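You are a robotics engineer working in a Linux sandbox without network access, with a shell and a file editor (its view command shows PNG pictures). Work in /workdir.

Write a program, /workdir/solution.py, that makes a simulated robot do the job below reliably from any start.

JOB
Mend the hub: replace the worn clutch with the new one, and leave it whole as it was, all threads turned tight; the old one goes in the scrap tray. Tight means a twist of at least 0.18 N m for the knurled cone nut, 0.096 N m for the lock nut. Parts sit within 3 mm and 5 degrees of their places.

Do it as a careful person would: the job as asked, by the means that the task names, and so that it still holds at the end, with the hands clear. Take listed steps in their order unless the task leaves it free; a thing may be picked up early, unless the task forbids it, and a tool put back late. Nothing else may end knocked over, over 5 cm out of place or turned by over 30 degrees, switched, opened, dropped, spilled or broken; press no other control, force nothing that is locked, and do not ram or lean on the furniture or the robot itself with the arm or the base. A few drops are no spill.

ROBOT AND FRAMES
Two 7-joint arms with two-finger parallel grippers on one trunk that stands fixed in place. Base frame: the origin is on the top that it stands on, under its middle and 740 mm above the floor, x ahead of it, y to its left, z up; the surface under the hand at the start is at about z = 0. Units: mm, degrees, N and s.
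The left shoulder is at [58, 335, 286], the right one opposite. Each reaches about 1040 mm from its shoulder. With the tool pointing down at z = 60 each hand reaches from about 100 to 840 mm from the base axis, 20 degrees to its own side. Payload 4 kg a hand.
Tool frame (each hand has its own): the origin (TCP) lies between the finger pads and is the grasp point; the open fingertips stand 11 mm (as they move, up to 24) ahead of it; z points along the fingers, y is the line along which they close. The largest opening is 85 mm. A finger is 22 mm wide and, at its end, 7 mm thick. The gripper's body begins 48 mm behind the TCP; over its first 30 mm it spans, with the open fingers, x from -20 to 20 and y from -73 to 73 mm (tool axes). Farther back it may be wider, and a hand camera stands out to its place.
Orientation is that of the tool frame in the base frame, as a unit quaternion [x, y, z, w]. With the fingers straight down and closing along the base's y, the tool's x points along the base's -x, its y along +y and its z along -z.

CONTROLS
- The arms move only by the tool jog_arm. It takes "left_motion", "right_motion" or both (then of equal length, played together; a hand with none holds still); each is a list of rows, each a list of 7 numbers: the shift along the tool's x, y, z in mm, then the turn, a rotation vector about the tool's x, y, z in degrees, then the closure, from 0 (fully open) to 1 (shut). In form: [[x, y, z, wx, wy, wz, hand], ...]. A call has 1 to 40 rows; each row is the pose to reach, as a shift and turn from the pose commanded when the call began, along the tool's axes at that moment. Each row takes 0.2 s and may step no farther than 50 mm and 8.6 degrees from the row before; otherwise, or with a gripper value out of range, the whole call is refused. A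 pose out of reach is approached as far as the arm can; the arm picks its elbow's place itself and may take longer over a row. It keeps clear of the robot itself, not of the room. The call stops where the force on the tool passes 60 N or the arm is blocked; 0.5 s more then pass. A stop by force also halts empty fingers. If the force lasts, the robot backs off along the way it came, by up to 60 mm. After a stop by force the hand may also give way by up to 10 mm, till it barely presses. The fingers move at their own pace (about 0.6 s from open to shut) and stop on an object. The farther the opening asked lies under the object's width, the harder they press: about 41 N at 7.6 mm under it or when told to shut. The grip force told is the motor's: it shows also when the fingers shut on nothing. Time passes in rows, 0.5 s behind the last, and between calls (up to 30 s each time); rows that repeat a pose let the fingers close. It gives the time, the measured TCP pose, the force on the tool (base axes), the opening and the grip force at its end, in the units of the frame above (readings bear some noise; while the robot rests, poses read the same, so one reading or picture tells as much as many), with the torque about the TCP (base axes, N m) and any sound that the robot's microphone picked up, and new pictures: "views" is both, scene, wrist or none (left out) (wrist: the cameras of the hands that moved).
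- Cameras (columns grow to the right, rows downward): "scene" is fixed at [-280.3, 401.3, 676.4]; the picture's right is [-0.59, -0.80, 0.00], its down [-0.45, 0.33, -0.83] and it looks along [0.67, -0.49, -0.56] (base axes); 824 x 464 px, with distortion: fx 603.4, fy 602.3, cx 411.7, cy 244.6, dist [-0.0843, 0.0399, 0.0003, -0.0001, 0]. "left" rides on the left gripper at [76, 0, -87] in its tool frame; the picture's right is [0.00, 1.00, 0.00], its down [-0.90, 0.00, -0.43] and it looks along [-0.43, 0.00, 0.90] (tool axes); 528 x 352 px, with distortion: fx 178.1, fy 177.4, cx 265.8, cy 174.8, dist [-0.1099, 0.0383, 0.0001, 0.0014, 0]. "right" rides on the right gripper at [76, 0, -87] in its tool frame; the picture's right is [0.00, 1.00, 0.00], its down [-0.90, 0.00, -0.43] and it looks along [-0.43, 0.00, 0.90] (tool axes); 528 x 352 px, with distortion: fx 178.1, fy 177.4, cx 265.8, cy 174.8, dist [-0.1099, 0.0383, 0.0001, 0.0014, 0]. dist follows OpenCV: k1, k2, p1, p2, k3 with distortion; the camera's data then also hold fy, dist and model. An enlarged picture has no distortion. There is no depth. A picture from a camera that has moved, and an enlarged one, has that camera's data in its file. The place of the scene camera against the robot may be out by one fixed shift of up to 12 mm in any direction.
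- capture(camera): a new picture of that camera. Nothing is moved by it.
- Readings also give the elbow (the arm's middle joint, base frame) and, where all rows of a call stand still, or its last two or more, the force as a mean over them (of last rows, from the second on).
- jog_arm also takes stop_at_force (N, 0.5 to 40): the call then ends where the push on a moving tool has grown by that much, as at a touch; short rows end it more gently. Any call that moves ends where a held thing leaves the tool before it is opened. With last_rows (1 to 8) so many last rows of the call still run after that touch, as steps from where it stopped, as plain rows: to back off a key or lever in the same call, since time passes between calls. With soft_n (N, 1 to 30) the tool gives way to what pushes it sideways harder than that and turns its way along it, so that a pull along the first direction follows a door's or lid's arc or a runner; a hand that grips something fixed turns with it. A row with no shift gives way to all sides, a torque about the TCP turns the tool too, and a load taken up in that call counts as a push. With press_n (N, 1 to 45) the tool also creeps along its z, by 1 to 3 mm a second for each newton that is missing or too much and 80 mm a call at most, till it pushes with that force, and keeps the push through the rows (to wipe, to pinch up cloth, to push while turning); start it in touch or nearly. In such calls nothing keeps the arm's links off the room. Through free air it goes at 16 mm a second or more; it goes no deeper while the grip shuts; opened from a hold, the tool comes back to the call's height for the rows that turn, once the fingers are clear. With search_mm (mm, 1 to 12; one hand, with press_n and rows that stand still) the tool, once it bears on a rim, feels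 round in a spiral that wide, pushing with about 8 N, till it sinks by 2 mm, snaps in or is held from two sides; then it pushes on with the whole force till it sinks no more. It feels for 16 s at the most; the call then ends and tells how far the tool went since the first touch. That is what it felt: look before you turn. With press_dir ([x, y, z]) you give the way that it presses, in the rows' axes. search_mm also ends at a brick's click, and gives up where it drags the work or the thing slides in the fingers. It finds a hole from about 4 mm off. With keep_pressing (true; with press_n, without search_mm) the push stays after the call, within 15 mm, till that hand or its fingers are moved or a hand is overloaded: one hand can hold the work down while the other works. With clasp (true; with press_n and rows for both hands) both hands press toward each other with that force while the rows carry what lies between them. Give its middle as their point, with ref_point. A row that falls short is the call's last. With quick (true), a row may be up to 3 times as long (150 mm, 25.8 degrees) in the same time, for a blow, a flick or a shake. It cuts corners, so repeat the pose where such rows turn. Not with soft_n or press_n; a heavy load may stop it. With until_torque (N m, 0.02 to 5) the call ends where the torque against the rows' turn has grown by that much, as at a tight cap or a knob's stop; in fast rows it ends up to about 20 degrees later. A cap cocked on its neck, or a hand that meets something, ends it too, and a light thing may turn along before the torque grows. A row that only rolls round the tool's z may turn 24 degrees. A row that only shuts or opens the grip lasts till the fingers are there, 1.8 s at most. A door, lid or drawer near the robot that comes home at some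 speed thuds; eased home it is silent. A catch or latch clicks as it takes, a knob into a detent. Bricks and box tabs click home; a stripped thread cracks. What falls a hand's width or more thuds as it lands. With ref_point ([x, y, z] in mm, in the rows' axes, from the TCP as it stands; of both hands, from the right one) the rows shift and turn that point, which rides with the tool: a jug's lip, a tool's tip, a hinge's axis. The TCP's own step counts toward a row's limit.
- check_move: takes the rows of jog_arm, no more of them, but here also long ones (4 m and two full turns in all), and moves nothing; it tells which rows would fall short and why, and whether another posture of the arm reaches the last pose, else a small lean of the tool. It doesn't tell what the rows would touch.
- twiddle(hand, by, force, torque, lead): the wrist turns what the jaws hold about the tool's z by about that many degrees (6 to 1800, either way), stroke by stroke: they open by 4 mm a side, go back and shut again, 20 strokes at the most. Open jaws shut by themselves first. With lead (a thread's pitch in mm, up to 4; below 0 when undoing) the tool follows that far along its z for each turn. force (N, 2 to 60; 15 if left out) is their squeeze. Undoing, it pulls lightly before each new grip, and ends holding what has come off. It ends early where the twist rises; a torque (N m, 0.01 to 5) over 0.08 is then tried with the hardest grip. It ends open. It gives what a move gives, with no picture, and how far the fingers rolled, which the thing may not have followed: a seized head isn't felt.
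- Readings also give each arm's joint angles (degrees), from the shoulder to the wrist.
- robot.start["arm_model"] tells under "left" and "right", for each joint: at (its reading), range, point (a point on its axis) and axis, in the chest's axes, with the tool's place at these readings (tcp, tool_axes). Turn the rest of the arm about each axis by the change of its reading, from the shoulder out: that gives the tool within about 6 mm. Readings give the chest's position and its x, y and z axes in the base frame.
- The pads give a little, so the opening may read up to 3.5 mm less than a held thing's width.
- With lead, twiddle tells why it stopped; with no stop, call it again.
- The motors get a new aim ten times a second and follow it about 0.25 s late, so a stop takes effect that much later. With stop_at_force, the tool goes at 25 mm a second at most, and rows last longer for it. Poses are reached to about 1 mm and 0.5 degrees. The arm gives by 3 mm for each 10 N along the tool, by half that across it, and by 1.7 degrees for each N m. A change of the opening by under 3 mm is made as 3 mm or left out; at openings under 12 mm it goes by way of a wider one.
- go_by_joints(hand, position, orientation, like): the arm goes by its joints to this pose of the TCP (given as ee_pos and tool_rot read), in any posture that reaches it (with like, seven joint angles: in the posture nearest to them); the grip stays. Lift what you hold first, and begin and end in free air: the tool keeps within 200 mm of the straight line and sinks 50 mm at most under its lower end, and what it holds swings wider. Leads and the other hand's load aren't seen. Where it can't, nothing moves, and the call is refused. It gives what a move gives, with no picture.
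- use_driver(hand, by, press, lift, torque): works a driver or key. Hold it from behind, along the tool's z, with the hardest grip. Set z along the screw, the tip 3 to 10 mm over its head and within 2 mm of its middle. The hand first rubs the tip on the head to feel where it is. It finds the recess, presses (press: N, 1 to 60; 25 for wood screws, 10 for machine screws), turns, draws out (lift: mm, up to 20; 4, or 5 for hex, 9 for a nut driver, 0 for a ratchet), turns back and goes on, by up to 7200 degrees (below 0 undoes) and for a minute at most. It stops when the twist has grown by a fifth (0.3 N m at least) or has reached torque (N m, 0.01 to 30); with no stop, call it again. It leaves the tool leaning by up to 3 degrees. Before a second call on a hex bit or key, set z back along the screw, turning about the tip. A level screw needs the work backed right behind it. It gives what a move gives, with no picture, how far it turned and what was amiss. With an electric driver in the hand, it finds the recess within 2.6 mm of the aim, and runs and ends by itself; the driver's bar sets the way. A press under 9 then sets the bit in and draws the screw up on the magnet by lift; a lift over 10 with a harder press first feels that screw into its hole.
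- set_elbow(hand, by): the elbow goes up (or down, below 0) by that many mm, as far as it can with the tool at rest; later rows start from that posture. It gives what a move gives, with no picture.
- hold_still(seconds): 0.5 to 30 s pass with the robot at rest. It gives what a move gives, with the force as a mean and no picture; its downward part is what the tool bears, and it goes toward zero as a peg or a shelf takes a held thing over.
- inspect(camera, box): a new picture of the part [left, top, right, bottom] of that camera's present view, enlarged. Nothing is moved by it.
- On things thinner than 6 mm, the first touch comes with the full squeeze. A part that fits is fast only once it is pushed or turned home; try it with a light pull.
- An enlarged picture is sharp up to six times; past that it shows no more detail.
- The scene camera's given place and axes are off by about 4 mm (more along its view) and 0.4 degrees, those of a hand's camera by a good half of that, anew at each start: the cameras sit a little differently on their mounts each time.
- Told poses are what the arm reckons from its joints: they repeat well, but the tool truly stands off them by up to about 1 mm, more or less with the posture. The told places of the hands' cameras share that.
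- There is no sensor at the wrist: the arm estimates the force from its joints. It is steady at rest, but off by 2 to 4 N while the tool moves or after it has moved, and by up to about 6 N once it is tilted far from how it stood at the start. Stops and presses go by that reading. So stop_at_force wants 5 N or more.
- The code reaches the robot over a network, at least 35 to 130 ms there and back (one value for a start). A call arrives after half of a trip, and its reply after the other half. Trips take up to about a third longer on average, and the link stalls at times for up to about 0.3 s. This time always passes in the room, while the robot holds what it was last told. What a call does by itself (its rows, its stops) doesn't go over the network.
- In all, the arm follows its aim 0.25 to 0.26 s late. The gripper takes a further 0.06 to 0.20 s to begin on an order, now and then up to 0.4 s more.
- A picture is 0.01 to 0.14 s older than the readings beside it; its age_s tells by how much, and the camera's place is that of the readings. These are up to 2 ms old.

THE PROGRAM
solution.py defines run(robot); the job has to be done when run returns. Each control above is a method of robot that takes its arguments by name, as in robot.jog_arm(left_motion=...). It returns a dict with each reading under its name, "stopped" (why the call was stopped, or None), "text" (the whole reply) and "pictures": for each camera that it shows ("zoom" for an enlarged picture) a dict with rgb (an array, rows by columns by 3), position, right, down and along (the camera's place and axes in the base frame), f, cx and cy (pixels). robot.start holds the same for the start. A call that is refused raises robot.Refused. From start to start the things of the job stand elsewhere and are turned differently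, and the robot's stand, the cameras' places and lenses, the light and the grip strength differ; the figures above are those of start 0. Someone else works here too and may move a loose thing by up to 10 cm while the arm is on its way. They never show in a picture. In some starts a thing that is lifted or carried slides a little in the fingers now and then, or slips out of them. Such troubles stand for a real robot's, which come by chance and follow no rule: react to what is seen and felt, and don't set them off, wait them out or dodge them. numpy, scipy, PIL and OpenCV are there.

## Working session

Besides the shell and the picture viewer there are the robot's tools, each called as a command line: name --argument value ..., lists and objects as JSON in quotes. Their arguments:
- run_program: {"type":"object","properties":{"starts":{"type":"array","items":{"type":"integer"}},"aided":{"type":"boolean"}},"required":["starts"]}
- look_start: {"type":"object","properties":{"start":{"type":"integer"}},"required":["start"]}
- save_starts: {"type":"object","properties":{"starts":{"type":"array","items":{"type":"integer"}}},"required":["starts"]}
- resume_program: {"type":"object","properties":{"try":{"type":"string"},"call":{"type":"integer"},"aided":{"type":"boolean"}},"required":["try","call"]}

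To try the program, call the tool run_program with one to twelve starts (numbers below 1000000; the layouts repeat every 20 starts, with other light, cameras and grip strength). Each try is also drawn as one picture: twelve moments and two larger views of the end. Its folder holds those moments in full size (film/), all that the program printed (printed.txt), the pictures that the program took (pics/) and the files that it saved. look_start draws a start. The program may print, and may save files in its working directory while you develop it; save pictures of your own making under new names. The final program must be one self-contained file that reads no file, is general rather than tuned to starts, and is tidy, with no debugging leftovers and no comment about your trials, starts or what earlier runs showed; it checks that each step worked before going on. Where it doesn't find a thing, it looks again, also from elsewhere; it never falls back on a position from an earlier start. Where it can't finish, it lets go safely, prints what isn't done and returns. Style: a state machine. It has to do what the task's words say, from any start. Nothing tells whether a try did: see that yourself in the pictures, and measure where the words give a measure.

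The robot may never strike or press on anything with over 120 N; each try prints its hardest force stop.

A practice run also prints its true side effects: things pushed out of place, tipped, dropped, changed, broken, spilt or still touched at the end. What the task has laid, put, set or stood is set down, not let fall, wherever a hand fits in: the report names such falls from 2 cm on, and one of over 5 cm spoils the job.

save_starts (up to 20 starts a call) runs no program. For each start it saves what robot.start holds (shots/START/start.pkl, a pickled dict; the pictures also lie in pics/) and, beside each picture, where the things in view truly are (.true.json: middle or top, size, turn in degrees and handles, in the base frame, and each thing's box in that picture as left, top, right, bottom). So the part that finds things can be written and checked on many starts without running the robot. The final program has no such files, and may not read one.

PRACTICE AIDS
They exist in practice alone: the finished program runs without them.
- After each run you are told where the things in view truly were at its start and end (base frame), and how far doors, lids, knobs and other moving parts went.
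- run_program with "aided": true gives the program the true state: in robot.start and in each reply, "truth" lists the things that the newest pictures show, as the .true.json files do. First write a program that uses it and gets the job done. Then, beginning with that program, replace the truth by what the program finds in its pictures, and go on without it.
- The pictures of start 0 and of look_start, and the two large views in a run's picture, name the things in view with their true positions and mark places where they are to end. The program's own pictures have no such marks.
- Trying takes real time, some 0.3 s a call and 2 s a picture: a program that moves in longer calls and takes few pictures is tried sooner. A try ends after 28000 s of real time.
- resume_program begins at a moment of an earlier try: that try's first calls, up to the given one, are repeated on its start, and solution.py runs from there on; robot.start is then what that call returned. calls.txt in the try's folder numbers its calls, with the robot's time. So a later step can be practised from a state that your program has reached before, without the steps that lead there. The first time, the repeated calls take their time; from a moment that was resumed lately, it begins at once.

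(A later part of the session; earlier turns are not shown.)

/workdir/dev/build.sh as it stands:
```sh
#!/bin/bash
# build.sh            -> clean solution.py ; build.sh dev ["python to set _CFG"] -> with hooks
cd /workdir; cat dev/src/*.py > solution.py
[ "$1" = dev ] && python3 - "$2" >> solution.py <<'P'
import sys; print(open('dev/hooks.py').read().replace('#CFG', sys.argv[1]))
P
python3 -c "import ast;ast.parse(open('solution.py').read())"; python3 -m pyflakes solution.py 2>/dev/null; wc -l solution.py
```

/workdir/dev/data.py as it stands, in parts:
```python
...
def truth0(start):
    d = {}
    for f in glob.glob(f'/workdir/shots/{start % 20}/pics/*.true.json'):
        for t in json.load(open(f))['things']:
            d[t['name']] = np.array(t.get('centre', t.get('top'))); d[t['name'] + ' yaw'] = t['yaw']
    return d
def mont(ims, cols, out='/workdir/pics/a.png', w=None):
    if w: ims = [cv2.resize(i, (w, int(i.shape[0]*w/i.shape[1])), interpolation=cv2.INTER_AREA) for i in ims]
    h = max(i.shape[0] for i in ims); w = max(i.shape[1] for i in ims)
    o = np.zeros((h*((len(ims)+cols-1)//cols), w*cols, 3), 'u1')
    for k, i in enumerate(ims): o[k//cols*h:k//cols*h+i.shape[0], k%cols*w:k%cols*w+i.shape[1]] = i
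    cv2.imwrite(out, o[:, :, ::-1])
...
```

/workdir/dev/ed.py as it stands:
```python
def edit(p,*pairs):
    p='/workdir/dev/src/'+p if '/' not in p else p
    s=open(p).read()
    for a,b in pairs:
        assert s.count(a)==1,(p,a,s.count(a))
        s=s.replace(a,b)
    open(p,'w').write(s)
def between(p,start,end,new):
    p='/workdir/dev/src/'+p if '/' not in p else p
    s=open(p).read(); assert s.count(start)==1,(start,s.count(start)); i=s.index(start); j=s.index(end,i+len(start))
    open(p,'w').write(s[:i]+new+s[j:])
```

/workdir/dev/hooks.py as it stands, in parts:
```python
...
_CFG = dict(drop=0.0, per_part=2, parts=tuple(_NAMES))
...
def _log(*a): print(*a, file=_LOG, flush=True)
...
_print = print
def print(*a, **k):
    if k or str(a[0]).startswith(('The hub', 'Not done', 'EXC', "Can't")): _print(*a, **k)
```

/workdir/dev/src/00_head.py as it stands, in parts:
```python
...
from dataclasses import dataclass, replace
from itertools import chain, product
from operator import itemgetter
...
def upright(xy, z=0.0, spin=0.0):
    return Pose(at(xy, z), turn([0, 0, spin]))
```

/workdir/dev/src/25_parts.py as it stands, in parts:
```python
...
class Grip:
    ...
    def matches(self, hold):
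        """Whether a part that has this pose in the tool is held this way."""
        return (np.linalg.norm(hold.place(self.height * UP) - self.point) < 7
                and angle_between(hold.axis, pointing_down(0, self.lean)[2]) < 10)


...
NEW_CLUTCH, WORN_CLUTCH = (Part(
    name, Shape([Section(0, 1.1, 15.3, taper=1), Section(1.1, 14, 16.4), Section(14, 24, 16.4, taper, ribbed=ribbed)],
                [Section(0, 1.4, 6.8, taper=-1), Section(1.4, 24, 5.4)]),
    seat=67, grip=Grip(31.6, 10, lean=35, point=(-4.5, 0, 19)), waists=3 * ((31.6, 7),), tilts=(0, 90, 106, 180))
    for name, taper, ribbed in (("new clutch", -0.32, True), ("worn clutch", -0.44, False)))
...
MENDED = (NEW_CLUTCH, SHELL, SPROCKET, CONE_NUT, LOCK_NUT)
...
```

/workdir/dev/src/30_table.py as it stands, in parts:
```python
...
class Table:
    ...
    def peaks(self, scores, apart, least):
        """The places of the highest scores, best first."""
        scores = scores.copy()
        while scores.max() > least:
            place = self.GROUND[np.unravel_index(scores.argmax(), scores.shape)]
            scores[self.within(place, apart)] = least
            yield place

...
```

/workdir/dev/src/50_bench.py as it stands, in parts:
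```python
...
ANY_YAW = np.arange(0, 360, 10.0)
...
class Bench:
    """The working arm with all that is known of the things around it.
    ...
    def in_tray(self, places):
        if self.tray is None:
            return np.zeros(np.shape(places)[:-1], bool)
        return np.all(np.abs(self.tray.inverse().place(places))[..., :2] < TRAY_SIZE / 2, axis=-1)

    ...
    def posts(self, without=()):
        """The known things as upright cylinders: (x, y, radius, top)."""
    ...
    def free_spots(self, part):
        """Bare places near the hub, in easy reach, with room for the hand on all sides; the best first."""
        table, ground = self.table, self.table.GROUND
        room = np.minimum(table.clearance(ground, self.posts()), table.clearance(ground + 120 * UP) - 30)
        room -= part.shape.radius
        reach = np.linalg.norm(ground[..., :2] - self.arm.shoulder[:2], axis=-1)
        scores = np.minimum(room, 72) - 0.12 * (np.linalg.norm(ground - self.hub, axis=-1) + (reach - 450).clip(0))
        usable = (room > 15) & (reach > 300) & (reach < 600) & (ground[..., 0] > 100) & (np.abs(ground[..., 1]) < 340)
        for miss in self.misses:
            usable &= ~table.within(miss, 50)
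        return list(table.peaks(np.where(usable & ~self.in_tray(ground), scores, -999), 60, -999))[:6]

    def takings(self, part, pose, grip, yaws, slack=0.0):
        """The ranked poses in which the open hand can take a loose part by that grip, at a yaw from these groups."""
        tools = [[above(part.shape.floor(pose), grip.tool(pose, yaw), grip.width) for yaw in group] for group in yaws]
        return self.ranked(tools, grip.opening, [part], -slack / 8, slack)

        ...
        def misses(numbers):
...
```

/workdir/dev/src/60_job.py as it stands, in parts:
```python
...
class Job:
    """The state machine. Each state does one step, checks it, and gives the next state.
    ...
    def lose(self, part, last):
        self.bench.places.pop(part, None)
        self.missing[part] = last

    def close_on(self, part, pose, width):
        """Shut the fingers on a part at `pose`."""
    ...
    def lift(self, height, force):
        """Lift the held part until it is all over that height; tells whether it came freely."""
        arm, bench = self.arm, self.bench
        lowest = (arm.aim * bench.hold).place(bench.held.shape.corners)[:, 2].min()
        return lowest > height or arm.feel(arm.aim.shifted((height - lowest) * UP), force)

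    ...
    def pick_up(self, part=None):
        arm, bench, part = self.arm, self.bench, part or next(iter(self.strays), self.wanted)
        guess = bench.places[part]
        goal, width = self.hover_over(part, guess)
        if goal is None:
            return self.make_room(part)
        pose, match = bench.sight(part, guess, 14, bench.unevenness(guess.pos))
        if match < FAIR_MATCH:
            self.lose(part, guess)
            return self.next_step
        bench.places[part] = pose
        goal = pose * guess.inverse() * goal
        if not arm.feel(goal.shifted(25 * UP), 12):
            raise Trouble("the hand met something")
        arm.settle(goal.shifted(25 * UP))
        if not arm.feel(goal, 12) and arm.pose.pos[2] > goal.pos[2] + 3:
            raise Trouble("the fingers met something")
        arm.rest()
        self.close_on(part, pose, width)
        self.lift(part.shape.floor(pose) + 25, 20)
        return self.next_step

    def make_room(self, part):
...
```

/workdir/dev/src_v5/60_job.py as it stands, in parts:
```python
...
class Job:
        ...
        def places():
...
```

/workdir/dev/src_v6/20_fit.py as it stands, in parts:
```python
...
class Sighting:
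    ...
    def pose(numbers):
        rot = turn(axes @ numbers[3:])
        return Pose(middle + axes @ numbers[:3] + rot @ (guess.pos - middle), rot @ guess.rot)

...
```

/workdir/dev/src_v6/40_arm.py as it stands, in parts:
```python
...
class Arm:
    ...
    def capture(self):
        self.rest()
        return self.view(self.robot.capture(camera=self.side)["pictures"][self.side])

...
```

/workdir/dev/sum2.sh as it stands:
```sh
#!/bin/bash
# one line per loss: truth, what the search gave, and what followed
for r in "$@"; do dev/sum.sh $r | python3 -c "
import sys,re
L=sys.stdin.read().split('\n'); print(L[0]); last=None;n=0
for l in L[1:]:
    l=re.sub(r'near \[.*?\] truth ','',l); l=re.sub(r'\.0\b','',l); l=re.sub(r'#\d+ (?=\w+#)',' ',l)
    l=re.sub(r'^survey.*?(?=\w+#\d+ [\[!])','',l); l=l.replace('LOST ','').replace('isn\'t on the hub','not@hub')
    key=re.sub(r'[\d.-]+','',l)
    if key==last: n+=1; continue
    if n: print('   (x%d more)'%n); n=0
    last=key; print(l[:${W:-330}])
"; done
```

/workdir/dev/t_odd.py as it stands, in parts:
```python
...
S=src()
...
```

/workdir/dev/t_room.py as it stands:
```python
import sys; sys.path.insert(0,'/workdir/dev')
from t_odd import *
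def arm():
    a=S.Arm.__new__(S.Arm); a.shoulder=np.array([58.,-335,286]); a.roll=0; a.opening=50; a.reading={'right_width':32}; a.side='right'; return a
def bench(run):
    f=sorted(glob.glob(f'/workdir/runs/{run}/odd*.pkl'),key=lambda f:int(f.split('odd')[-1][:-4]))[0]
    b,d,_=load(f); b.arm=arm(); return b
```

```bash
cd /workdir; awk '/STATE scrap/{f=1} f' runs/028_start109/log.txt | grep -v "jog1 " | cut -c1-175 | sed -n '12,75p'; echo; grep -n -B12 -A14 "TROUBLE" runs/028_start107/log.txt | cut -c1-220 | grep -v SEE
```

```text
   #208 SEE worn clutch table m=0.72 [ 258.9 -284.9   16. ] tilt=0 az=42  
   #208 SEE worn clutch table m=0.73 [ 258.9 -284.9   16. ] tilt=0 az=42  
STATE pick_up #208 t=432 stack=0 held=None
  #209 jog6 t=434 p=[ 257.5 -285.5  320.3] yaw=160 ln=0.0 F=[1 1 0] w=49.7 g=0 tz=-0.12 q3567=[-29, -8, 80, 164] ez=687 
  #210 go_0 t=441 p=[223.2 -26.1 320.2] yaw=110 ln=-0.2 F=[1 0 0] w=49.7 g=0 tz=-0.04 q3567=[-3, 0, 76, 48] ez=705 
  #212 jog6 t=443 p=[223.1 -26.2  79.3] yaw=110 ln=-0.2 F=[1 1 0] w=49.7 g=0 tz=0.12 q3567=[-2, 2, 30, 47] ez=661 
   APPROACH n=6 got=0
   #214 SEE new clutch table m=0.58 [223.1 -26.8  12. ] tilt=0 az=0  
   #214 SEE new clutch table m=0.56 [223.1 -26.8  12. ] tilt=0 az=0  
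  #215 jog6 t=446 p=[223.4 -26.9  49.1] yaw=110 ln=-0.2 F=[1 1 2] w=49.7 g=0 tz=0.10 q3567=[-2, 2, 24, 46] ez=646 
  #218 jog6 t=449 p=[223.3 -26.6  24.2] yaw=110 ln=-0.3 F=[2 1 0] w=49.7 g=0 tz=0.12 q3567=[-1, 3, 19, 46] ez=630 
  #221 jog5 t=453 p=[222.8 -26.8  49.3] yaw=110 ln=-0.2 F=[ 1  2 -1] w=32.8 g=36 tz=-0.12 q3567=[-2, 3, 24, 46] ez=646 
STATE set_down #221 t=453 stack=0 held=new clutch
  #223 jog3 t=454 p=[223.  -26.8 114.8] yaw=110 ln=-0.2 F=[2 1 0] w=32.8 g=36 tz=-0.12 q3567=[-3, 2, 37, 46] ez=676 
  #224 jog8 t=456 p=[129.7 100.1 114.4] yaw=50 ln=-0.2 F=[ 2  0 -1] w=32.8 g=36 tz=0.04 q3567=[13, -9, 46, -22] ez=646 
  #225 jog3 t=458 p=[130.4 100.1  53.9] yaw=50 ln=-0.2 F=[ 0  1 -1] w=32.8 g=36 tz=0.15 q3567=[12, -12, 36, -19] ez=619 
   APPROACH n=13 got=0
   #227 SEE new clutch held m=0.52 [131.1 100.2  41.4] tilt=0 az=-60  seen-hold=[0.4 0.4 0.5] pitch=-0.2
  #228 jog7 t=461 p=[130.6 100.2  24.5] yaw=50 ln=-0.2 F=[1 2 1] w=32.8 g=36 tz=0.23 q3567=[10, -13, 32, -18] ez=602 stopped in row 7 : TOUCH 
  #230 jog3 t=464 p=[130.1 100.   79.6] yaw=50 ln=-0.2 F=[0 2 0] w=50.1 g=0 tz=-0.10 q3567=[12, -11, 40, -20] ez=631 
   #232 SEE new clutch table m=0.53 [131.  100.3  12. ] tilt=0 az=-60  
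   #232 SEE new clutch table m=0.53 [131.  100.3  12. ] tilt=0 az=-60  
STATE pick_up #232 t=465 stack=0 held=None
   APPROACH n=20 got=0
   #236 SEE new clutch table m=0.48 [130.6 100.3  11.8] tilt=0 az=-60  
   #236 SEE new clutch table m=0.47 [130.7 100.3  11.8] tilt=0 az=-60  
  #237 jog7 t=469 p=[130.9 100.6  49.4] yaw=50 ln=-0.2 F=[1 1 1] w=50.1 g=0 tz=0.09 q3567=[11, -12, 36, -20] ez=616 
  #240 jog6 t=473 p=[131.4 100.2  24.2] yaw=50 ln=-0.2 F=[0 2 1] w=50.1 g=0 tz=0.13 q3567=[10, -12, 32, -19] ez=602 
  #243 jog6 t=477 p=[130.8 100.6  50.3] yaw=50 ln=-0.2 F=[ 2 -1  0] w=32.8 g=36 tz=-0.05 q3567=[11, -11, 36, -20] ez=617 
STATE set_down #243 t=477 stack=0 held=new clutch
   APPROACH n=14 got=0
   #248 SEE new clutch held m=0.49 [130.9  99.9  41.9] tilt=0 az=-60  seen-hold=[0.2 0.4 0.2] pitch=-0.2
  #249 jog7 t=482 p=[130.2 100.9  24.2] yaw=50 ln=-0.2 F=[1 1 2] w=32.8 g=36 tz=0.18 q3567=[10, -12, 32, -20] ez=602 stopped in row 7 : TOUCH 
  #251 jog3 t=484 p=[130.  100.2  78.9] yaw=50 ln=-0.0 F=[0 1 0] w=50.1 g=0 tz=-0.01 q3567=[11, -10, 40, -21] ez=631 
   #253 SEE new clutch table m=0.48 [130.1 100.3  12. ] tilt=0 az=-60  
   #253 SEE new clutch table m=0.52 [130.1 100.3  12. ] tilt=0 az=-60  
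STATE pick_up #253 t=485 stack=0 held=None
   APPROACH n=20 got=0
   #258 SEE new clutch table m=0.47 [130.2 100.5  12. ] tilt=0 az=-60  
   #258 SEE new clutch table m=0.50 [130.2 100.5  12. ] tilt=0 az=-60  
  #259 jog7 t=490 p=[130.5 100.1  49.5] yaw=50 ln=-0.2 F=[1 1 0] w=50.1 g=0 tz=0.07 q3567=[10, -11, 35, -21] ez=617 
  #262 jog6 t=494 p=[130.4 100.7  24.3] yaw=50 ln=-0.2 F=[1 2 1] w=50.1 g=0 tz=0.18 q3567=[9, -11, 32, -20] ez=602 
  #265 jog6 t=498 p=[131.  100.5  50.3] yaw=50 ln=-0.2 F=[ 1  1 -1] w=32.8 g=36 tz=-0.10 q3567=[10, -10, 35, -21] ez=617 
STATE set_down #265 t=498 stack=0 held=new clutch
   APPROACH n=14 got=0
   #270 SEE new clutch held m=0.48 [129.7  99.9  42.2] tilt=0 az=-60  seen-hold=[-0.5  0.4 -0.2] pitch=-0.1
  #271 jog7 t=503 p=[130.4 101.   24.6] yaw=50 ln=-0.2 F=[0 0 0] w=32.8 g=35 tz=0.19 q3567=[9, -11, 32, -20] ez=603 stopped in row 7 : TOUCH 
  #273 jog3 t=505 p=[130.4  99.9  79.6] yaw=50 ln=-0.0 F=[1 1 1] w=50.1 g=0 tz=-0.01 q3567=[10, -9, 40, -22] ez=632 
   #275 SEE new clutch table m=0.48 [129.9 100.3  12. ] tilt=0 az=-60  
   #275 SEE new clutch table m=0.49 [129.9 100.3  12. ] tilt=0 az=-60  
STATE pick_up #275 t=506 stack=0 held=None
   APPROACH n=20 got=0
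   #279 SEE new clutch table m=0.48 [130.2 100.5  12. ] tilt=0 az=-60  
   #279 SEE new clutch table m=0.49 [130.2 100.5  12. ] tilt=0 az=-60  
  #280 jog7 t=511 p=[130.5 100.7  49.4] yaw=50 ln=-0.2 F=[1 2 0] w=50.1 g=0 tz=0.10 q3567=[9, -10, 35, -21] ez=617 
  #283 jog6 t=514 p=[130.  100.8  24.6] yaw=50 ln=-0.2 F=[1 1 0] w=50.1 g=0 tz=0.17 q3567=[8, -10, 32, -21] ez=603 
  #286 jog6 t=518 p=[130.5 100.2  49.8] yaw=50 ln=-0.2 F=[1 1 0] w=32.8 g=36 tz=0.02 q3567=[9, -10, 35, -22] ez=617 
STATE set_down #286 t=518 stack=0 held=new clutch
   APPROACH n=13 got=0
   #291 SEE new clutch held m=0.51 [130.2  99.6  41.8] tilt=0 az=-60  seen-hold=[-0.4  0.2  0.2] pitch=-0.1
  #292 jog7 t=523 p=[130.2 100.2  24.4] yaw=50 ln=-0.2 F=[1 0 8] w=32.8 g=35 tz=0.23 q3567=[8, -10, 32, -21] ez=603 
  #294 jog3 t=526 p=[130.1  99.7  76. ] yaw=50 ln=-0.0 F=[1 1 0] w=50.1 g=0 tz=-0.03 q3567=[9, -8, 39, -23] ez=631 
   #296 SEE new clutch table m=0.50 [130.2  99.8  12. ] tilt=0 az=-60  
   #296 SEE new clutch table m=0.48 [130.2  99.8  12. ] tilt=0 az=-60  

197-  #192 jog8 t=391 p=[442.6  90.   95. ] yaw=-10 ln=35.1 F=[ 2 -1 -2] w=49.9 g=0 tz=0.05 q3567=[20, 35, 36, -102] ez=582 
198-  #194 jog1 t=394 p=[442.6  90.   94.8] yaw=-10 ln=35.1 F=[ 2 -1 -1] w=32.4 g=33 tz=0.12 q3567=[20, 35, 36, -102] ez=581 
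199-  #195 jog21 t=399 p=[442.5  90.7 195.7] yaw=-10 ln=35.1 F=[ 1 -1 -4] w=32.4 g=33 tz=-0.01 q3567=[17, 32, 48, -93] ez=628 
200-STATE scrap #195 t=399 stack=0 held=worn clutch
201-  #197 jog2 t=400 p=[441.7  90.6 229.4] yaw=-10 ln=34.9 F=[ 2  0 -3] w=32.4 g=33 tz=-0.10 q3567=[17, 31, 53, -90] ez=639 
202-  #198 jog16 t=405 p=[  69.3 -177.9  230.1] yaw=60 ln=12.0 F=[ 2 -1  0] w=32.4 g=33 tz=0.22 q3567=[-5, 6, 56, -40] ez=662 
203-   APPROACH n=24 got=0
204-   TRAY True [ 100.  -127.5    0. ] 
205-  #202 jog10 t=409 p=[  85.2 -152.1  230. ] yaw=140 ln=11.8 F=[ 1 -2 -2] w=32.4 g=33 tz=0.12 q3567=[43, 14, 58, 40] ez=652 
206-  #203 jog10 t=412 p=[ 100.7 -126.6  229.5] yaw=220 ln=12.0 F=[ 1 -2  0] w=32.4 g=32 tz=-0.06 q3567=[72, 24, 74, 103] ez=626 
207-  #204 set0 t=414 p=[ 100.5 -126.4  229.6] yaw=220 ln=12.0 F=[ 1  0 -1] w=32.4 g=33 tz=-0.10 q3567=[79, 7, 67, 134] ez=694 
208-  #205 jog5 t=420 p=[ 102.9 -131.3  154.9] yaw=219 ln=10.4 F=[ 4 -2 -1] w=32.4 g=33 tz=-0.07 q3567=[94, 21, 49, 121] ez=669 stops so far: 1 | stopped in row 5 : the arm was blocked; the commanded pose is now the meas
209:TROUBLE scrap the right arm stopped short: stopped in row 5 (right hand): the arm was blocked; the commanded pose is now the measured one
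210-STATE recover #205 t=420 stack=0 held=worn clutch
211-STATE scrap #206 t=421 stack=0 held=worn clutch
212-  #208 jog3 t=423 p=[ 102.8 -131.2  230.7] yaw=219 ln=10.5 F=[ 2 -2 -2] w=32.4 g=33 tz=-0.03 q3567=[70, 14, 66, 122] ez=671 stops so far: 1
213-  #209 jog8 t=425 p=[ 107.  -157.1  229.9] yaw=160 ln=11.5 F=[ 3 -2 -2] w=32.4 g=33 tz=0.06 q3567=[46, 7, 59, 78] ez=672 stops so far: 1
214-  #210 jog8 t=427 p=[ 110.4 -183.   230.1] yaw=100 ln=12.2 F=[ 2  0 -2] w=32.4 g=32 tz=0.24 q3567=[18, 4, 56, 25] ez=656 stops so far: 1
215-   APPROACH n=24 got=0
216-   TRAY True [ 100.  -127.5    0. ] 
217-  #214 jog11 t=431 p=[ 104.7 -154.8  229.6] yaw=15 ln=11.9 F=[ 3 -2 -4] w=32.4 g=33 tz=0.29 q3567=[-30, 2, 56, -67] ez=684 stops so far: 1
218-  #215 jog11 t=434 p=[  99.9 -126.4  229.8] yaw=-70 ln=12.2 F=[ 2 -3 -1] w=32.4 g=33 tz=-0.05 q3567=[-56, 8, 68, -161] ez=706 stops so far: 1
219-  #216 jog5 t=436 p=[ 100.5 -128.    83.3] yaw=-70 ln=12.1 F=[ 2  0 -1] w=32.4 g=33 tz=-0.01 q3567=[-16, 19, 34, -175] ez=676 stops so far: 1
220-   APPROACH n=16 got=0
222-  #219 jog10 t=440 p=[  99.6 -127.    35.6] yaw=-70 ln=12.1 F=[2 1 1] w=32.4 g=32 tz=-0.09 q3567=[0, 13, 21, -168] ez=649 stops so far: 1
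223-  #220 jog1 t=441 p=[  99.8 -127.2   34.5] yaw=-70 ln=12.1 F=[ 3 -1  0] w=50.4 g=0 tz=-0.12 q3567=[1, 13, 21, -169] ez=648 stops so far: 1
```

```bash
cd /workdir; cat dev/t_odd.py | head -40; cat runs/028_start107/printed.txt; grep -n "^ *20[3-6]" runs/028_start107/calls.txt | cut -c1-200; ls runs/028_start107/film runs/028_start109/*.pkl
```

```text
import sys; sys.path.insert(0,'/workdir/dev')
from data import *
S=src()
P={p.name:p for p in (*S.MENDED,S.WORN_CLUTCH)}
def load(f):
    run=f.split('/')[-2]; d=pickle.load(open(f,'rb')); M=picmap(run)
    b=S.Bench(None); b.hub=d['hub']; b.tray=S.Pose(*d['tray']); b.places={P[k]:S.Pose(*v) for k,v in d['places'].items()}
    t=b.table; rb=t.rebuild; t.rebuild=lambda:None; V=[]
    for k,v in enumerate(d['views']):
        call,pos,rot,cov=v[:4]
        w=S.View(pic(M[call] if call else f'/workdir/runs/{run}/pics/000_{"left" if k==0 else "right"}.png')); w.pose=S.Pose(pos,rot); w.covered=np.unpackbits(cov)[:w.covered.size].reshape(w.covered.shape)
        if k>=d['since']>0:
            for part,pose in b.places.items(): w.cover(pose.place(part.shape.middle + 1.15 * (part.shape.corners - part.shape.middle)))
        V.append(w); t.add(w, V[v[4]] if len(v)>4 and v[4] is not None else None)
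    t.rebuild=rb; t.bound(t.within(b.hub,85),highest=20); t.bound(b.in_tray(t.GROUND,20),highest=0)
    if 'bounds' in d: t.lowest,t.highest=d['bounds']; t.rebuild()
    tr=d['truth']['centre'] if d['truth'] else truth0(int(run.split('start')[1]))['clutch']
    return b,d,np.array(tr)
if __name__=='__main__':
  for f in sys.argv[1:]:
    b,d,tr=load(f); r=b.odd_spots(P[d['part']],d['since'],d.get('moved',d['since']>0))
    k=next((k for k,p in enumerate(r) if S.distance(p,tr)<35),None)
    print(f[5:],d['part'],d['since'],len(d['views']),'truth',tr,'rank',k,'of',len(r),'off',k is not None and round(S.distance(r[k],tr)))
The hub is mended and the worn clutch is in the scrap tray.
203:203 411.6 s jog_arm
204:204 413.7 s set_elbow
205:205 420.3 s jog_arm
206:206 421.4 s hold_still
runs/028_start109/odd43.pkl
runs/028_start109/rec.pkl

runs/028_start107/film:
00_0s.png
01_29s.png
02_68s.png
03_92s.png
04_145s.png
05_180s.png
06_266s.png
07_335s.png
08_467s.png
09_576s.png
10_760s.png
11_818s.png
```

```bash
cd /workdir; cat > solution.py <<'P'
def run(robot):
    s = robot.start
    print(s["right_joint angles"], s["right_elbow"], s["right_ee_pos"], s["text"][-300:] if "text" in s else "")
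    print(s["arm_model"]["right"]["range"] if "arm_model" in s else "")
    robot.capture(camera="scene"); robot.capture(camera="left")
P
cat > dev/t_spots.py <<'P'
import sys; sys.path.insert(0,'/workdir/dev')
from t_room import *
def show(b,extra=(),k=6):
    t=b.table; im=np.clip(t.heights/260*255,0,255).astype('u1'); im=cv2.resize(np.dstack([im]*3),None,fx=k,fy=k,interpolation=cv2.INTER_NEAREST)
    px=lambda p:(int(((p[1]-t.YS[0])/10+.5)*k),int(((p[0]-t.XS[0])/10+.5)*k))
    for x,y,r,_ in b.posts(): cv2.circle(im,px((x,y)),max(int(r/10*k),1),(0,255,0),1)
    cv2.circle(im,px(b.arm.shoulder),int(30*k),(0,100,255),1); cv2.circle(im,px(b.arm.shoulder),int(60*k),(0,100,255),1)
    for p,c in extra: cv2.circle(im,px(p),4,c,-1)
    return im[10*k:90*k,10*k:105*k]
if __name__=='__main__':
    b=bench('028_start109'); b.places={S.NEW_CLUTCH:S.upright((223,-26))}
    ex=[]
    for part in (S.LOCK_NUT,S.CONE_NUT,S.SPROCKET,S.SHELL):
        sp=b.free_spots(part); print(part.name,[p[:2].astype(int).tolist() for p in sp]); b.places[part]=S.upright(sp[0])
    sp=b.free_spots(S.NEW_CLUTCH); print([p[:2].astype(int).tolist() for p in sp])
    mont([show(b,[(p,(255,0,0)) for p in sp],k=9)],1)
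P
python3 dev/t_spots.py
```

```text
Traceback (most recent call last):
  File "/workdir/dev/t_spots.py", line 11, in <module>
    b=bench('028_start109'); b.places={S.NEW_CLUTCH:S.upright((223,-26))}
  File "/workdir/dev/t_room.py", line 7, in bench
    b,d,_=load(f); b.arm=arm(); return b
          ~~~~^^^
  File "/workdir/dev/t_odd.py", line 15, in load
    t.rebuild=rb; t.bound(t.within(b.hub,85),highest=20); t.bound(b.in_tray(t.GROUND,20),highest=0)
                                                                  ~~~~~~~~~^^^^^^^^^^^^^
TypeError: Bench.in_tray() takes 2 positional arguments but 3 were given
```

resume_program --try "028_start107" --call 205 --aided true

```text
start 107: the program ran to its end; ended at 421 s after 2 calls; force stops 0; side effects: hub clutch worn is still touched; picture: runs/029_start107/film.png
truly, at the start (base frame, mm): clutch middle [426.0, 210.0, 12.0], turned -174.0 degrees; hub shell middle [450.0, 90.0, 74.0], turned 180.0 degrees; sprocket driver middle [450.0, 90.0, 112.0], turned 180.0 degrees; knurled cone nut middle [450.0, 90.0, 134.0], turned 180.0 degrees; lock nut middle [450.0, 90.0, 145.0], turned 180.0 degrees; scrap tray top [100.0, -127.0, 4.0], turned 172.0 degrees; hub leaflet middle [533.0, -178.0, 133.0], turned 173.0 degrees
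truly, at the end (base frame, mm): brake sleeve middle [450.0, 90.0, 56.0], turned 180.0 degrees; clutch middle [426.0, 210.0, 12.0], turned -174.0 degrees; hub shell middle [150.0, 161.0, 37.0], turned -150.0 degrees; sprocket driver middle [301.0, 181.0, 16.0], turned -160.0 degrees; knurled cone nut middle [240.0, 100.0, 6.0], turned 45.0 degrees; lock nut middle [270.0, 11.0, 5.0], turned 80.0 degrees; worn clutch middle [102.0, -131.0, 138.0], turned 48.0 degrees; scrap tray top [100.0, -127.0, 4.0], turned 172.0 degrees; scrap tray middle [100.0, -127.0, 14.0], turned 172.0 degrees; pump valve middle [-225.0, 0.0, 36.0], turned 180.0 degrees; dispenser leaflet middle [-270.0, -219.0, 133.0], turned 180.0 degrees; shampoo button middle [-210.0, 64.0, 18.0], turned 180.0 degrees; pump valve middle [-280.0, 0.0, 36.0], turned 180.0 degrees; pump holder middle [-280.0, 0.0, 22.0], turned -90.0 degrees; game leaflet middle [350.0, -476.0, 133.0], turned 0.0 degrees; hub leaflet middle [533.0, -178.0, 133.0], turned 173.0 degrees
[176.5, -25.3, 93.7, 136.7, 21.2, 49.4, 120.8] [235.0, -328.0, 669.1] [103.1, -131.5, 154.9] _elbow: [235.0, -328.0, 669.1]
right joints allow a turn about the tool's z of: [0.0, 0.0]
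chest position: [-0.1, 0.1, 285.9]
chest axes: [[1.0, 0.0, 0.0], [0.0, 1.0, 0.0], [0.0, 0.0, 1.0]]
stops so far: 1
stopped in row 5 (right hand): the arm was blocked; the commanded pose is now the measured one
[[-175.0, 175.0], [-126.0, 126.0], [-175.0, 175.0], [2.0, 145.0], [-175.0, 175.0], [-117.0, 117.0], [-175.0, 175.0]]
```

```bash
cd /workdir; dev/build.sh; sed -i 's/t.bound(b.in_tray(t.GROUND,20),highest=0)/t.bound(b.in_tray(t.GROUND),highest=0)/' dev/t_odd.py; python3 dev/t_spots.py
```

```text
1803 solution.py
lock nut [[110, 150], [250, -100], [410, -240], [160, -50], [470, -230], [420, -300]]
cone nut [[410, -240], [250, -100], [130, 100], [480, -230], [160, -50], [420, -300]]
sprocket [[540, -250], [250, -100], [300, 210], [490, -290], [490, -210], [550, -190]]
shell [[250, -100], [160, -50], [300, 210], [300, -150], [360, -190], [450, -310]]
[[130, 100], [160, -50], [290, 130], [300, 210], [280, 70], [310, -160]]
```

View /workdir/pics/a.png

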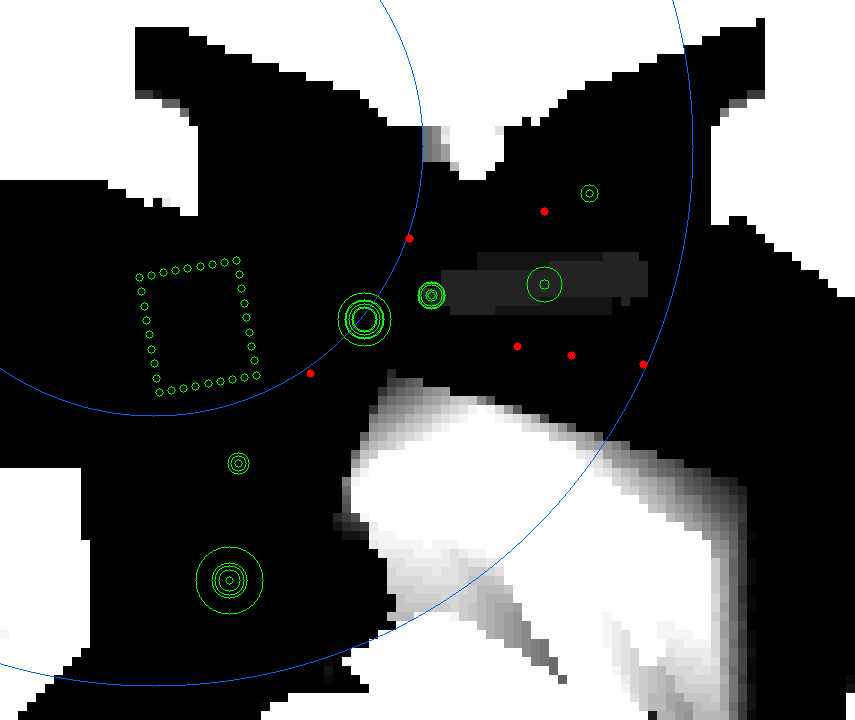

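```bash
cd /workdir; python3 - <<'P'
import sys; sys.path.insert(0,'dev')
from ed import *
edit('50_bench.py',
('''        """Bare places near the hub, in easy reach, with room for the hand on all sides; the best first."""
''','''        """Bare places near the hub and in easy reach; first those with room to take the part to the hub."""
'''),
('''        return list(table.peaks(np.where(usable & ~self.in_tray(ground), scores, -999), 60, -999))[:6]
''','''        places = islice(table.peaks(np.where(usable & ~self.in_tray(ground), scores, -999), 50, -999), 16)
        return sorted(places, key=lambda place: not self.takings(part, upright(place), part.grip, [ANY_YAW[::3]]))[:6]
'''))
edit('00_head.py',('from itertools import chain, product','from itertools import chain, islice, product'))
edit('60_job.py',
('''        self.close_on(part, pose, width)
        self.lift(''','''        self.close_on(part, pose, width)
        if pose.tilt < 30 and not part.grip.matches(bench.hold):
            bench.misses.append(pose.pos)
        self.lift('''))
P
cat > dev/t_spots2.py <<'P'
import sys,time; sys.path.insert(0,'/workdir/dev')
from t_spots import *
runs=sys.argv[1:]
for run in runs:
    b=bench(run); n=int(run.split('start')[1]); c=truth0(n)['clutch']; b.places={S.NEW_CLUTCH:S.upright(c)}
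    out=[]; t0=time.process_time()
    for part in (S.LOCK_NUT,S.CONE_NUT,S.SPROCKET,S.SHELL):
        sp=b.free_spots(part); ok=sum(bool(b.takings(part,S.upright(p),part.grip,[S.ANY_YAW])) for p in sp); out.append(f"{sp[0][:2].astype(int).tolist()}:{ok}"); b.places[part]=S.upright(sp[0])
    C=S.NEW_CLUTCH; here=len(b.takings(C,b.places[C],C.grip,[S.ANY_YAW])); del b.places[C]
    t0=time.process_time(); sp=b.free_spots(C); dt=time.process_time()-t0
    print(n%20,' '.join(out),'| clutch here',here,'spots',[(p[:2].astype(int).tolist(),len(b.takings(C,S.upright(p),C.grip,[S.ANY_YAW]))) for p in sp[:4]],f'{dt:.1f}s')
P
python3 dev/t_spots2.py $(cd runs; ls -d 026_* 028_start1{03,04,05,06,07,09,10,11,12,17}) | sort -n
```

```text
0 [110, 140]:6 [320, -180]:6 [300, -20]:4 [160, -50]:6 | clutch here 14 spots [([270, -120], 16), ([280, 70], 4), ([330, -110], 15), ([230, -80], 8)] 0.3s
1 [310, -100]:6 [320, -20]:6 [490, -290]:6 [110, 180]:6 | clutch here 12 spots [([310, 60], 14), ([430, -180], 16), ([370, -150], 16), ([300, 110], 10)] 0.3s
2 [280, 70]:6 [290, -30]:6 [390, -100]:6 [220, -80]:6 | clutch here 2 spots [([270, 160], 10), ([250, 220], 7), ([500, -170], 24), ([240, 110], 8)] 0.3s
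3 [320, 120]:6 [110, 140]:6 [490, -190]:6 [360, -300]:6 | clutch here 24 spots [([340, 10], 24), ([300, 50], 20), ([160, -50], 10), ([310, 200], 12)] 0.3s
4 [210, 90]:6 [200, -70]:6 [430, -270]:6 [220, 10]:6 | clutch here 2 spots [([210, 170], 4), ([200, 220], 4), ([180, 120], 3), ([240, 120], 3)] 0.2s
5 [390, -170]:6 [350, -260]:6 [480, -280]:6 [110, 150]:6 | clutch here 0 spots [([300, 0], 9), ([300, -60], 11), ([290, 50], 7), ([340, -120], 15)] 0.2s
6 [340, 10]:6 [290, -80]:6 [110, 140]:6 [380, -100]:6 | clutch here 21 spots [([330, 190], 11), ([310, 80], 16), ([310, 140], 14), ([160, -50], 10)] 0.2s
7 [270, 10]:6 [240, 100]:6 [310, 180]:6 [150, 160]:6 | clutch here 11 spots [([470, -10], 14), ([190, 30], 15), ([370, -10], 18), ([560, -10], 11)] 0.2s
8 [180, -60]:6 [260, -100]:6 [250, 120]:6 [320, -50]:6 | clutch here 7 spots [([260, 20], 8), ([240, -30], 5), ([250, 220], 5), ([160, -10], 7)] 0.3s
9 [110, 150]:6 [410, -240]:6 [540, -250]:6 [250, -100]:6 | clutch here 0 spots [([290, 130], 4), ([300, 210], 7), ([310, -160], 8), ([130, 200], 7)] 0.2s
10 [110, 170]:6 [270, 170]:6 [440, -330]:6 [190, 180]:6 | clutch here 7 spots [([300, -30], 7), ([300, 100], 9), ([310, -80], 7), ([120, 110], 1)] 0.2s
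11 [250, -100]:6 [350, -200]:6 [470, -240]:6 [240, 230]:6 | clutch here 5 spots [([240, 70], 2), ([240, -40], 7), ([250, 150], 5), ([360, -300], 10)] 0.2s
12 [290, 190]:6 [110, 190]:6 [500, -330]:6 [270, -120]:6 | clutch here 5 spots [([300, 0], 7), ([300, 120], 12), ([110, 120], 7), ([220, 230], 14)] 0.2s
13 [280, -10]:6 [250, 70]:6 [200, -70]:6 [420, -10]:6 | clutch here 12 spots [([130, 160], 13), ([170, 100], 17), ([340, -30], 9), ([180, 40], 14)] 0.3s
14 [310, -120]:6 [390, -110]:6 [230, 230]:6 [110, 190]:6 | clutch here 10 spots [([570, -110], 15), ([310, -60], 10), ([140, -40], 6), ([260, -100], 13)] 0.3s
15 [110, 170]:6 [230, 180]:6 [550, -330]:5 [550, -200]:6 | clutch here 2 spots [([120, 110], 2), ([170, 170], 7), ([460, -330], 15), ([270, 220], 7)] 0.2s
16 [320, 60]:6 [250, -100]:6 [320, -40]:6 [320, 150]:6 | clutch here 13 spots [([110, 130], 7), ([160, -50], 10), ([110, 190], 9), ([530, -270], 13)] 0.2s
17 [280, -40]:6 [310, -130]:6 [440, -130]:6 [470, -270]:6 | clutch here 4 spots [([250, 70], 8), ([220, -80], 14), ([240, 230], 6), ([250, 130], 5)] 0.2s
18 [340, -20]:6 [270, -90]:6 [440, -90]:6 [490, -230]:6 | clutch here 0 spots [([340, -150], 21), ([160, -50], 10), ([110, 150], 4), ([300, 40], 9)] 0.2s
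19 [200, -40]:6 [270, 130]:6 [390, -40]:6 [420, -180]:6 | clutch here 22 spots [([280, 30], 23), ([280, -30], 19), ([330, 50], 24), ([260, 210], 9)] 0.3s
```

```bash
cd /workdir; python3 - <<'P'
import sys; sys.path.insert(0,'dev')
from ed import *
edit('/workdir/dev/hooks.py',('''def run(robot):
    _rd.seed''','''if _CFG.get('flip'):
    _FP = next(p for p in MENDED if p.name == _CFG['flip']); _G['phase'] = 0; _fl = _FP.shape.flipped
    _ns, _fp, _sh = Job.next_step, Bench.fit_part, Bench.sight_held
    def _next_step(s):
        b = s.bench
        if not b.held and not s.missing and _FP in b.places and _FP not in s.stack and WORN_CLUTCH in s.stack and len(s.stack) == 1:
            if _G['phase'] == 0: _G['phase'] = 1; b.places[_FP] = _fl(b.places[_FP])
            if b.places[_FP].tilt > 30: return s.pick_up(_FP)
            if _G['phase'] == 2: _print('righted'); return None
            _G['phase'] = 2; _log('  INJECT drop flipped 0'); s.lose(_FP, _fl(b.places[_FP]))
        return _ns(s)
    def _fit_part(s, view, part, guesses, *a, **k):
        if part is not _FP or _G['phase'] != 1: return _fp(s, view, part, guesses, *a, **k)
        pose, m = _fp(s, view, part, [_fl(g) for g in guesses], *a, **k); return _fl(pose), m
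    def _sight_held(s):
        if s.held is not _FP or _G['phase'] != 1: return _sh(s)
        s.hold = _fl(s.hold); r = _sh(s); s.hold = _fl(s.hold); return r
    _next_step.__name__ = 'next_step'; Job.next_step, Bench.fit_part, Bench.sight_held = _next_step, _fit_part, _sight_held
def run(robot):
    _rd.seed'''))
P
dev/build.sh dev "_CFG.update(flip='shell')"
```

```text
1938 solution.py
```

run_program --starts '[109,104,115,113]' --aided true

```text
start 109: the program ran to its end; ended at 671 s after 360 calls; force stops 0; side effects: none; picture: runs/030_start109/film.png
truly, at the start (base frame, mm): clutch middle [223.0, -26.0, 12.0], turned 132.0 degrees; hub shell middle [210.0, 100.0, 74.0], turned -90.0 degrees; sprocket driver middle [210.0, 100.0, 112.0], turned -90.0 degrees; knurled cone nut middle [210.0, 100.0, 134.0], turned -90.0 degrees; lock nut middle [210.0, 100.0, 145.0], turned -90.0 degrees; scrap tray top [258.0, -286.0, 4.0], turned -81.0 degrees; hub leaflet middle [464.0, 97.0, 133.0], turned -108.0 degrees; scrap tray middle [258.0, -286.0, 14.0], turned -81.0 degrees
truly, at the end (base frame, mm): brake sleeve middle [210.0, 100.0, 56.0], turned -90.0 degrees; clutch middle [223.0, -26.0, 12.0], turned 132.0 degrees; hub shell middle [238.0, -77.0, 37.0], turned 158.0 degrees; sprocket driver middle [529.0, -259.0, 16.0], turned -150.0 degrees; knurled cone nut middle [410.0, -239.0, 6.0], turned 68.0 degrees; lock nut middle [109.0, 140.0, 5.0], turned -70.0 degrees; worn clutch middle [210.0, 100.0, 79.0], turned -90.0 degrees; scrap tray top [258.0, -286.0, 4.0], turned -81.0 degrees; scrap tray middle [258.0, -286.0, 14.0], turned -81.0 degrees; hub leaflet middle [464.0, 97.0, 133.0], turned -108.0 degrees
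righted

start 104: the program ran to its end; ended at 581 s after 310 calls; force stops 0; side effects: none; picture: runs/030_start104/film.png
truly, at the start (base frame, mm): clutch middle [3.0, 120.0, 12.0], turned 82.0 degrees; hub shell middle [110.0, 100.0, 74.0], turned -90.0 degrees; sprocket driver middle [110.0, 100.0, 112.0], turned -90.0 degrees; knurled cone nut middle [110.0, 100.0, 134.0], turned -90.0 degrees; lock nut middle [110.0, 100.0, 145.0], turned -90.0 degrees; scrap tray top [243.0, -248.0, 4.0], turned -93.0 degrees; hub leaflet middle [407.0, 98.0, 133.0], turned -90.0 degrees; scrap tray middle [243.0, -248.0, 14.0], turned -93.0 degrees; game leaflet middle [676.0, 0.0, 133.0], turned 90.0 degrees
truly, at the end (base frame, mm): brake sleeve middle [110.0, 100.0, 56.0], turned -90.0 degrees; clutch middle [3.0, 120.0, 12.0], turned 82.0 degrees; hub shell middle [203.0, 161.0, 37.0], turned -93.0 degrees; sprocket driver middle [430.0, -270.0, 16.0], turned -160.0 degrees; knurled cone nut middle [201.0, -59.0, 6.0], turned 132.0 degrees; lock nut middle [211.0, 70.0, 5.0], turned 100.0 degrees; worn clutch middle [110.0, 100.0, 79.0], turned -90.0 degrees; scrap tray top [243.0, -248.0, 4.0], turned -93.0 degrees; hub leaflet middle [407.0, 98.0, 133.0], turned -90.0 degrees; scrap tray middle [243.0, -248.0, 14.0], turned -93.0 degrees
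righted

start 115: the program ran to its end; ended at 581 s after 298 calls; force stops 0; side effects: none; picture: runs/030_start115/film.png
truly, at the start (base frame, mm): clutch middle [235.0, -133.0, 12.0], turned 54.0 degrees; hub shell middle [210.0, 0.0, 74.0], turned -90.0 degrees; sprocket driver middle [210.0, 0.0, 112.0], turned -90.0 degrees; knurled cone nut middle [210.0, 0.0, 134.0], turned -90.0 degrees; lock nut middle [210.0, 0.0, 145.0], turned -90.0 degrees; scrap tray top [387.0, -244.0, 4.0], turned -63.0 degrees; hub leaflet middle [415.0, 75.0, 133.0], turned -99.0 degrees; scrap tray middle [387.0, -244.0, 14.0], turned -63.0 degrees
truly, at the end (base frame, mm): brake sleeve middle [210.0, 0.0, 56.0], turned -90.0 degrees; clutch middle [235.0, -133.0, 12.0], turned 54.0 degrees; hub shell middle [540.0, -340.0, 37.0], turned -23.0 degrees; sprocket driver middle [548.0, -199.0, 16.0], turned -104.0 degrees; knurled cone nut middle [200.0, 179.0, 6.0], turned 87.0 degrees; lock nut middle [119.0, 159.0, 5.0], turned -140.0 degrees; worn clutch middle [210.0, 0.0, 79.0], turned -90.0 degrees; scrap tray top [387.0, -244.0, 4.0], turned -63.0 degrees; scrap tray middle [387.0, -244.0, 14.0], turned -63.0 degrees; game leaflet middle [776.0, -100.0, 133.0], turned 90.0 degrees; dispenser leaflet middle [519.0, -720.0, 133.0], turned -90.0 degrees; pump valve middle [300.0, -675.0, 36.0], turned -90.0 degrees; hub leaflet middle [415.0, 75.0, 133.0], turned -99.0 degrees
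righted

start 113: the program ran to its end; ended at 798 s after 430 calls; force stops 0; side effects: none; picture: runs/030_start113/film.png
truly, at the start (base frame, mm): clutch middle [160.0, 36.0, 12.0], turned -157.0 degrees; hub shell middle [450.0, 90.0, 74.0], turned -180.0 degrees; sprocket driver middle [450.0, 90.0, 112.0], turned -180.0 degrees; knurled cone nut middle [450.0, 90.0, 134.0], turned -180.0 degrees; lock nut middle [450.0, 90.0, 145.0], turned -180.0 degrees; scrap tray top [295.0, 216.0, 4.0], turned -15.0 degrees; hub leaflet middle [543.0, -152.0, 133.0], turned -171.0 degrees; scrap tray middle [295.0, 216.0, 14.0], turned -15.0 degrees
truly, at the end (base frame, mm): brake sleeve middle [450.0, 90.0, 56.0], turned 180.0 degrees; clutch middle [160.0, 36.0, 12.0], turned -157.0 degrees; hub shell middle [406.0, -9.0, 37.0], turned 57.0 degrees; sprocket driver middle [201.0, -59.0, 16.0], turned -170.0 degrees; knurled cone nut middle [250.0, 71.0, 6.0], turned 43.0 degrees; lock nut middle [280.0, -9.0, 5.0], turned 70.0 degrees; worn clutch middle [450.0, 90.0, 79.0], turned 180.0 degrees; scrap tray top [295.0, 216.0, 4.0], turned -15.0 degrees; hub leaflet middle [543.0, -152.0, 133.0], turned -171.0 degrees; scrap tray middle [295.0, 216.0, 14.0], turned -15.0 degrees
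righted
```

```bash
cd /workdir; W=330 dev/sum2.sh runs/030*; grep -c "leant\|blocked" runs/030*/log.txt | tr '\n' ' '
```

```text
== runs/030_start104
survey find_hu measure find_tr search_#43 <#49 0.08 0> <#57 0.13 0> <#64 0.06 0> <#73 0.54 0> unscrew take_of set_dow unscrew take_of set_dow take_of set_dow take_of set_dow pick_up set_dow search_#218 
   shell ([221, 149, 31], 90, 170) <#226 0.57 90> pick_up set_dow#239 [inj flipped 0] search_#249 
   shell ([207, 160, 37], 180, 99) <#257 0.70 180> pick_up set_dow search_#279 
   shell ([209, 152, 31], 90, 170) <#287 0.54 90> pick_up set_dow#300

== runs/030_start109
survey find_hu measure find_tr search_#43 <#49 0.10 0> <#56 0.59 0> unscrew take_of set_dow unscrew take_of set_dow take_of set_dow take_of set_dow pick_up set_dow search_#208 
   shell ([249, -88, 31], 90, 40) <#218 0.54 90> pick_up set_dow search_#242 
   shell ([217, -86, 37], 180, -6) [inj flipped 0] <#252 0.74 180> search_#252 
   shell ([217, -86, 37], 180, -6) <#259 0.74 180> pick_up set_dow search_#288 
   (x2 more)
   shell ([238, -77, 37], 0, 158) <#360 0.75 0>

== runs/030_start113
survey find_hu measure find_tr search_#43 <#48 0.50 0> unscrew take_of set_dow unscrew take_of set_dow take_of set_dow take_of set_dow pick_up set_dow search_#193 
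   shell ([425, -16, 31], 90, -60) <#203 0.44 90> <#207 0.52 90> pick_up set_dow search_#229 
   shell ([422, -12, 31], 90, -60) <#237 0.47 90> pick_up set_dow search_#258 
   (x1 more)
   shell ([404, -28, 37], 180, 163) [inj flipped 0] <#301 0.68 180> search_#301 
   shell ([404, -28, 37], 180, 163) <#308 0.67 180> pick_up set_dow search_#332 
   shell ([442, -40, 31], 90, -60) <#342 0.38 90> <#346 0.53 90> pick_up set_dow search_#368 
   shell ([420, -9, 29], 90, -60) <#376 0.47 90> pick_up set_dow search_#397 
   shell ([420, -8, 29], 90, -60) <#405 0.46 90> pick_up set_dow#418

== runs/030_start115
survey find_hu measure find_tr search_#43 <#49 0.58 0> unscrew take_of set_dow unscrew take_of set_dow take_of set_dow take_of set_dow pick_up set_dow search_#197 
   shell ([537, -335, 31], 90, 50) <#207 0.61 90> pick_up set_dow#221 [inj flipped 0] search_#232 
   shell ([547, -337, 37], 180, -34) <#241 0.77 180> pick_up set_dow search_#265 
   shell ([526, -343, 31], 90, 40) <#273 0.59 90> pick_up set_dow#287

runs/030_start104/log.txt:0 runs/030_start109/log.txt:0 runs/030_start113/log.txt:0 runs/030_start115/log.txt:0 
```

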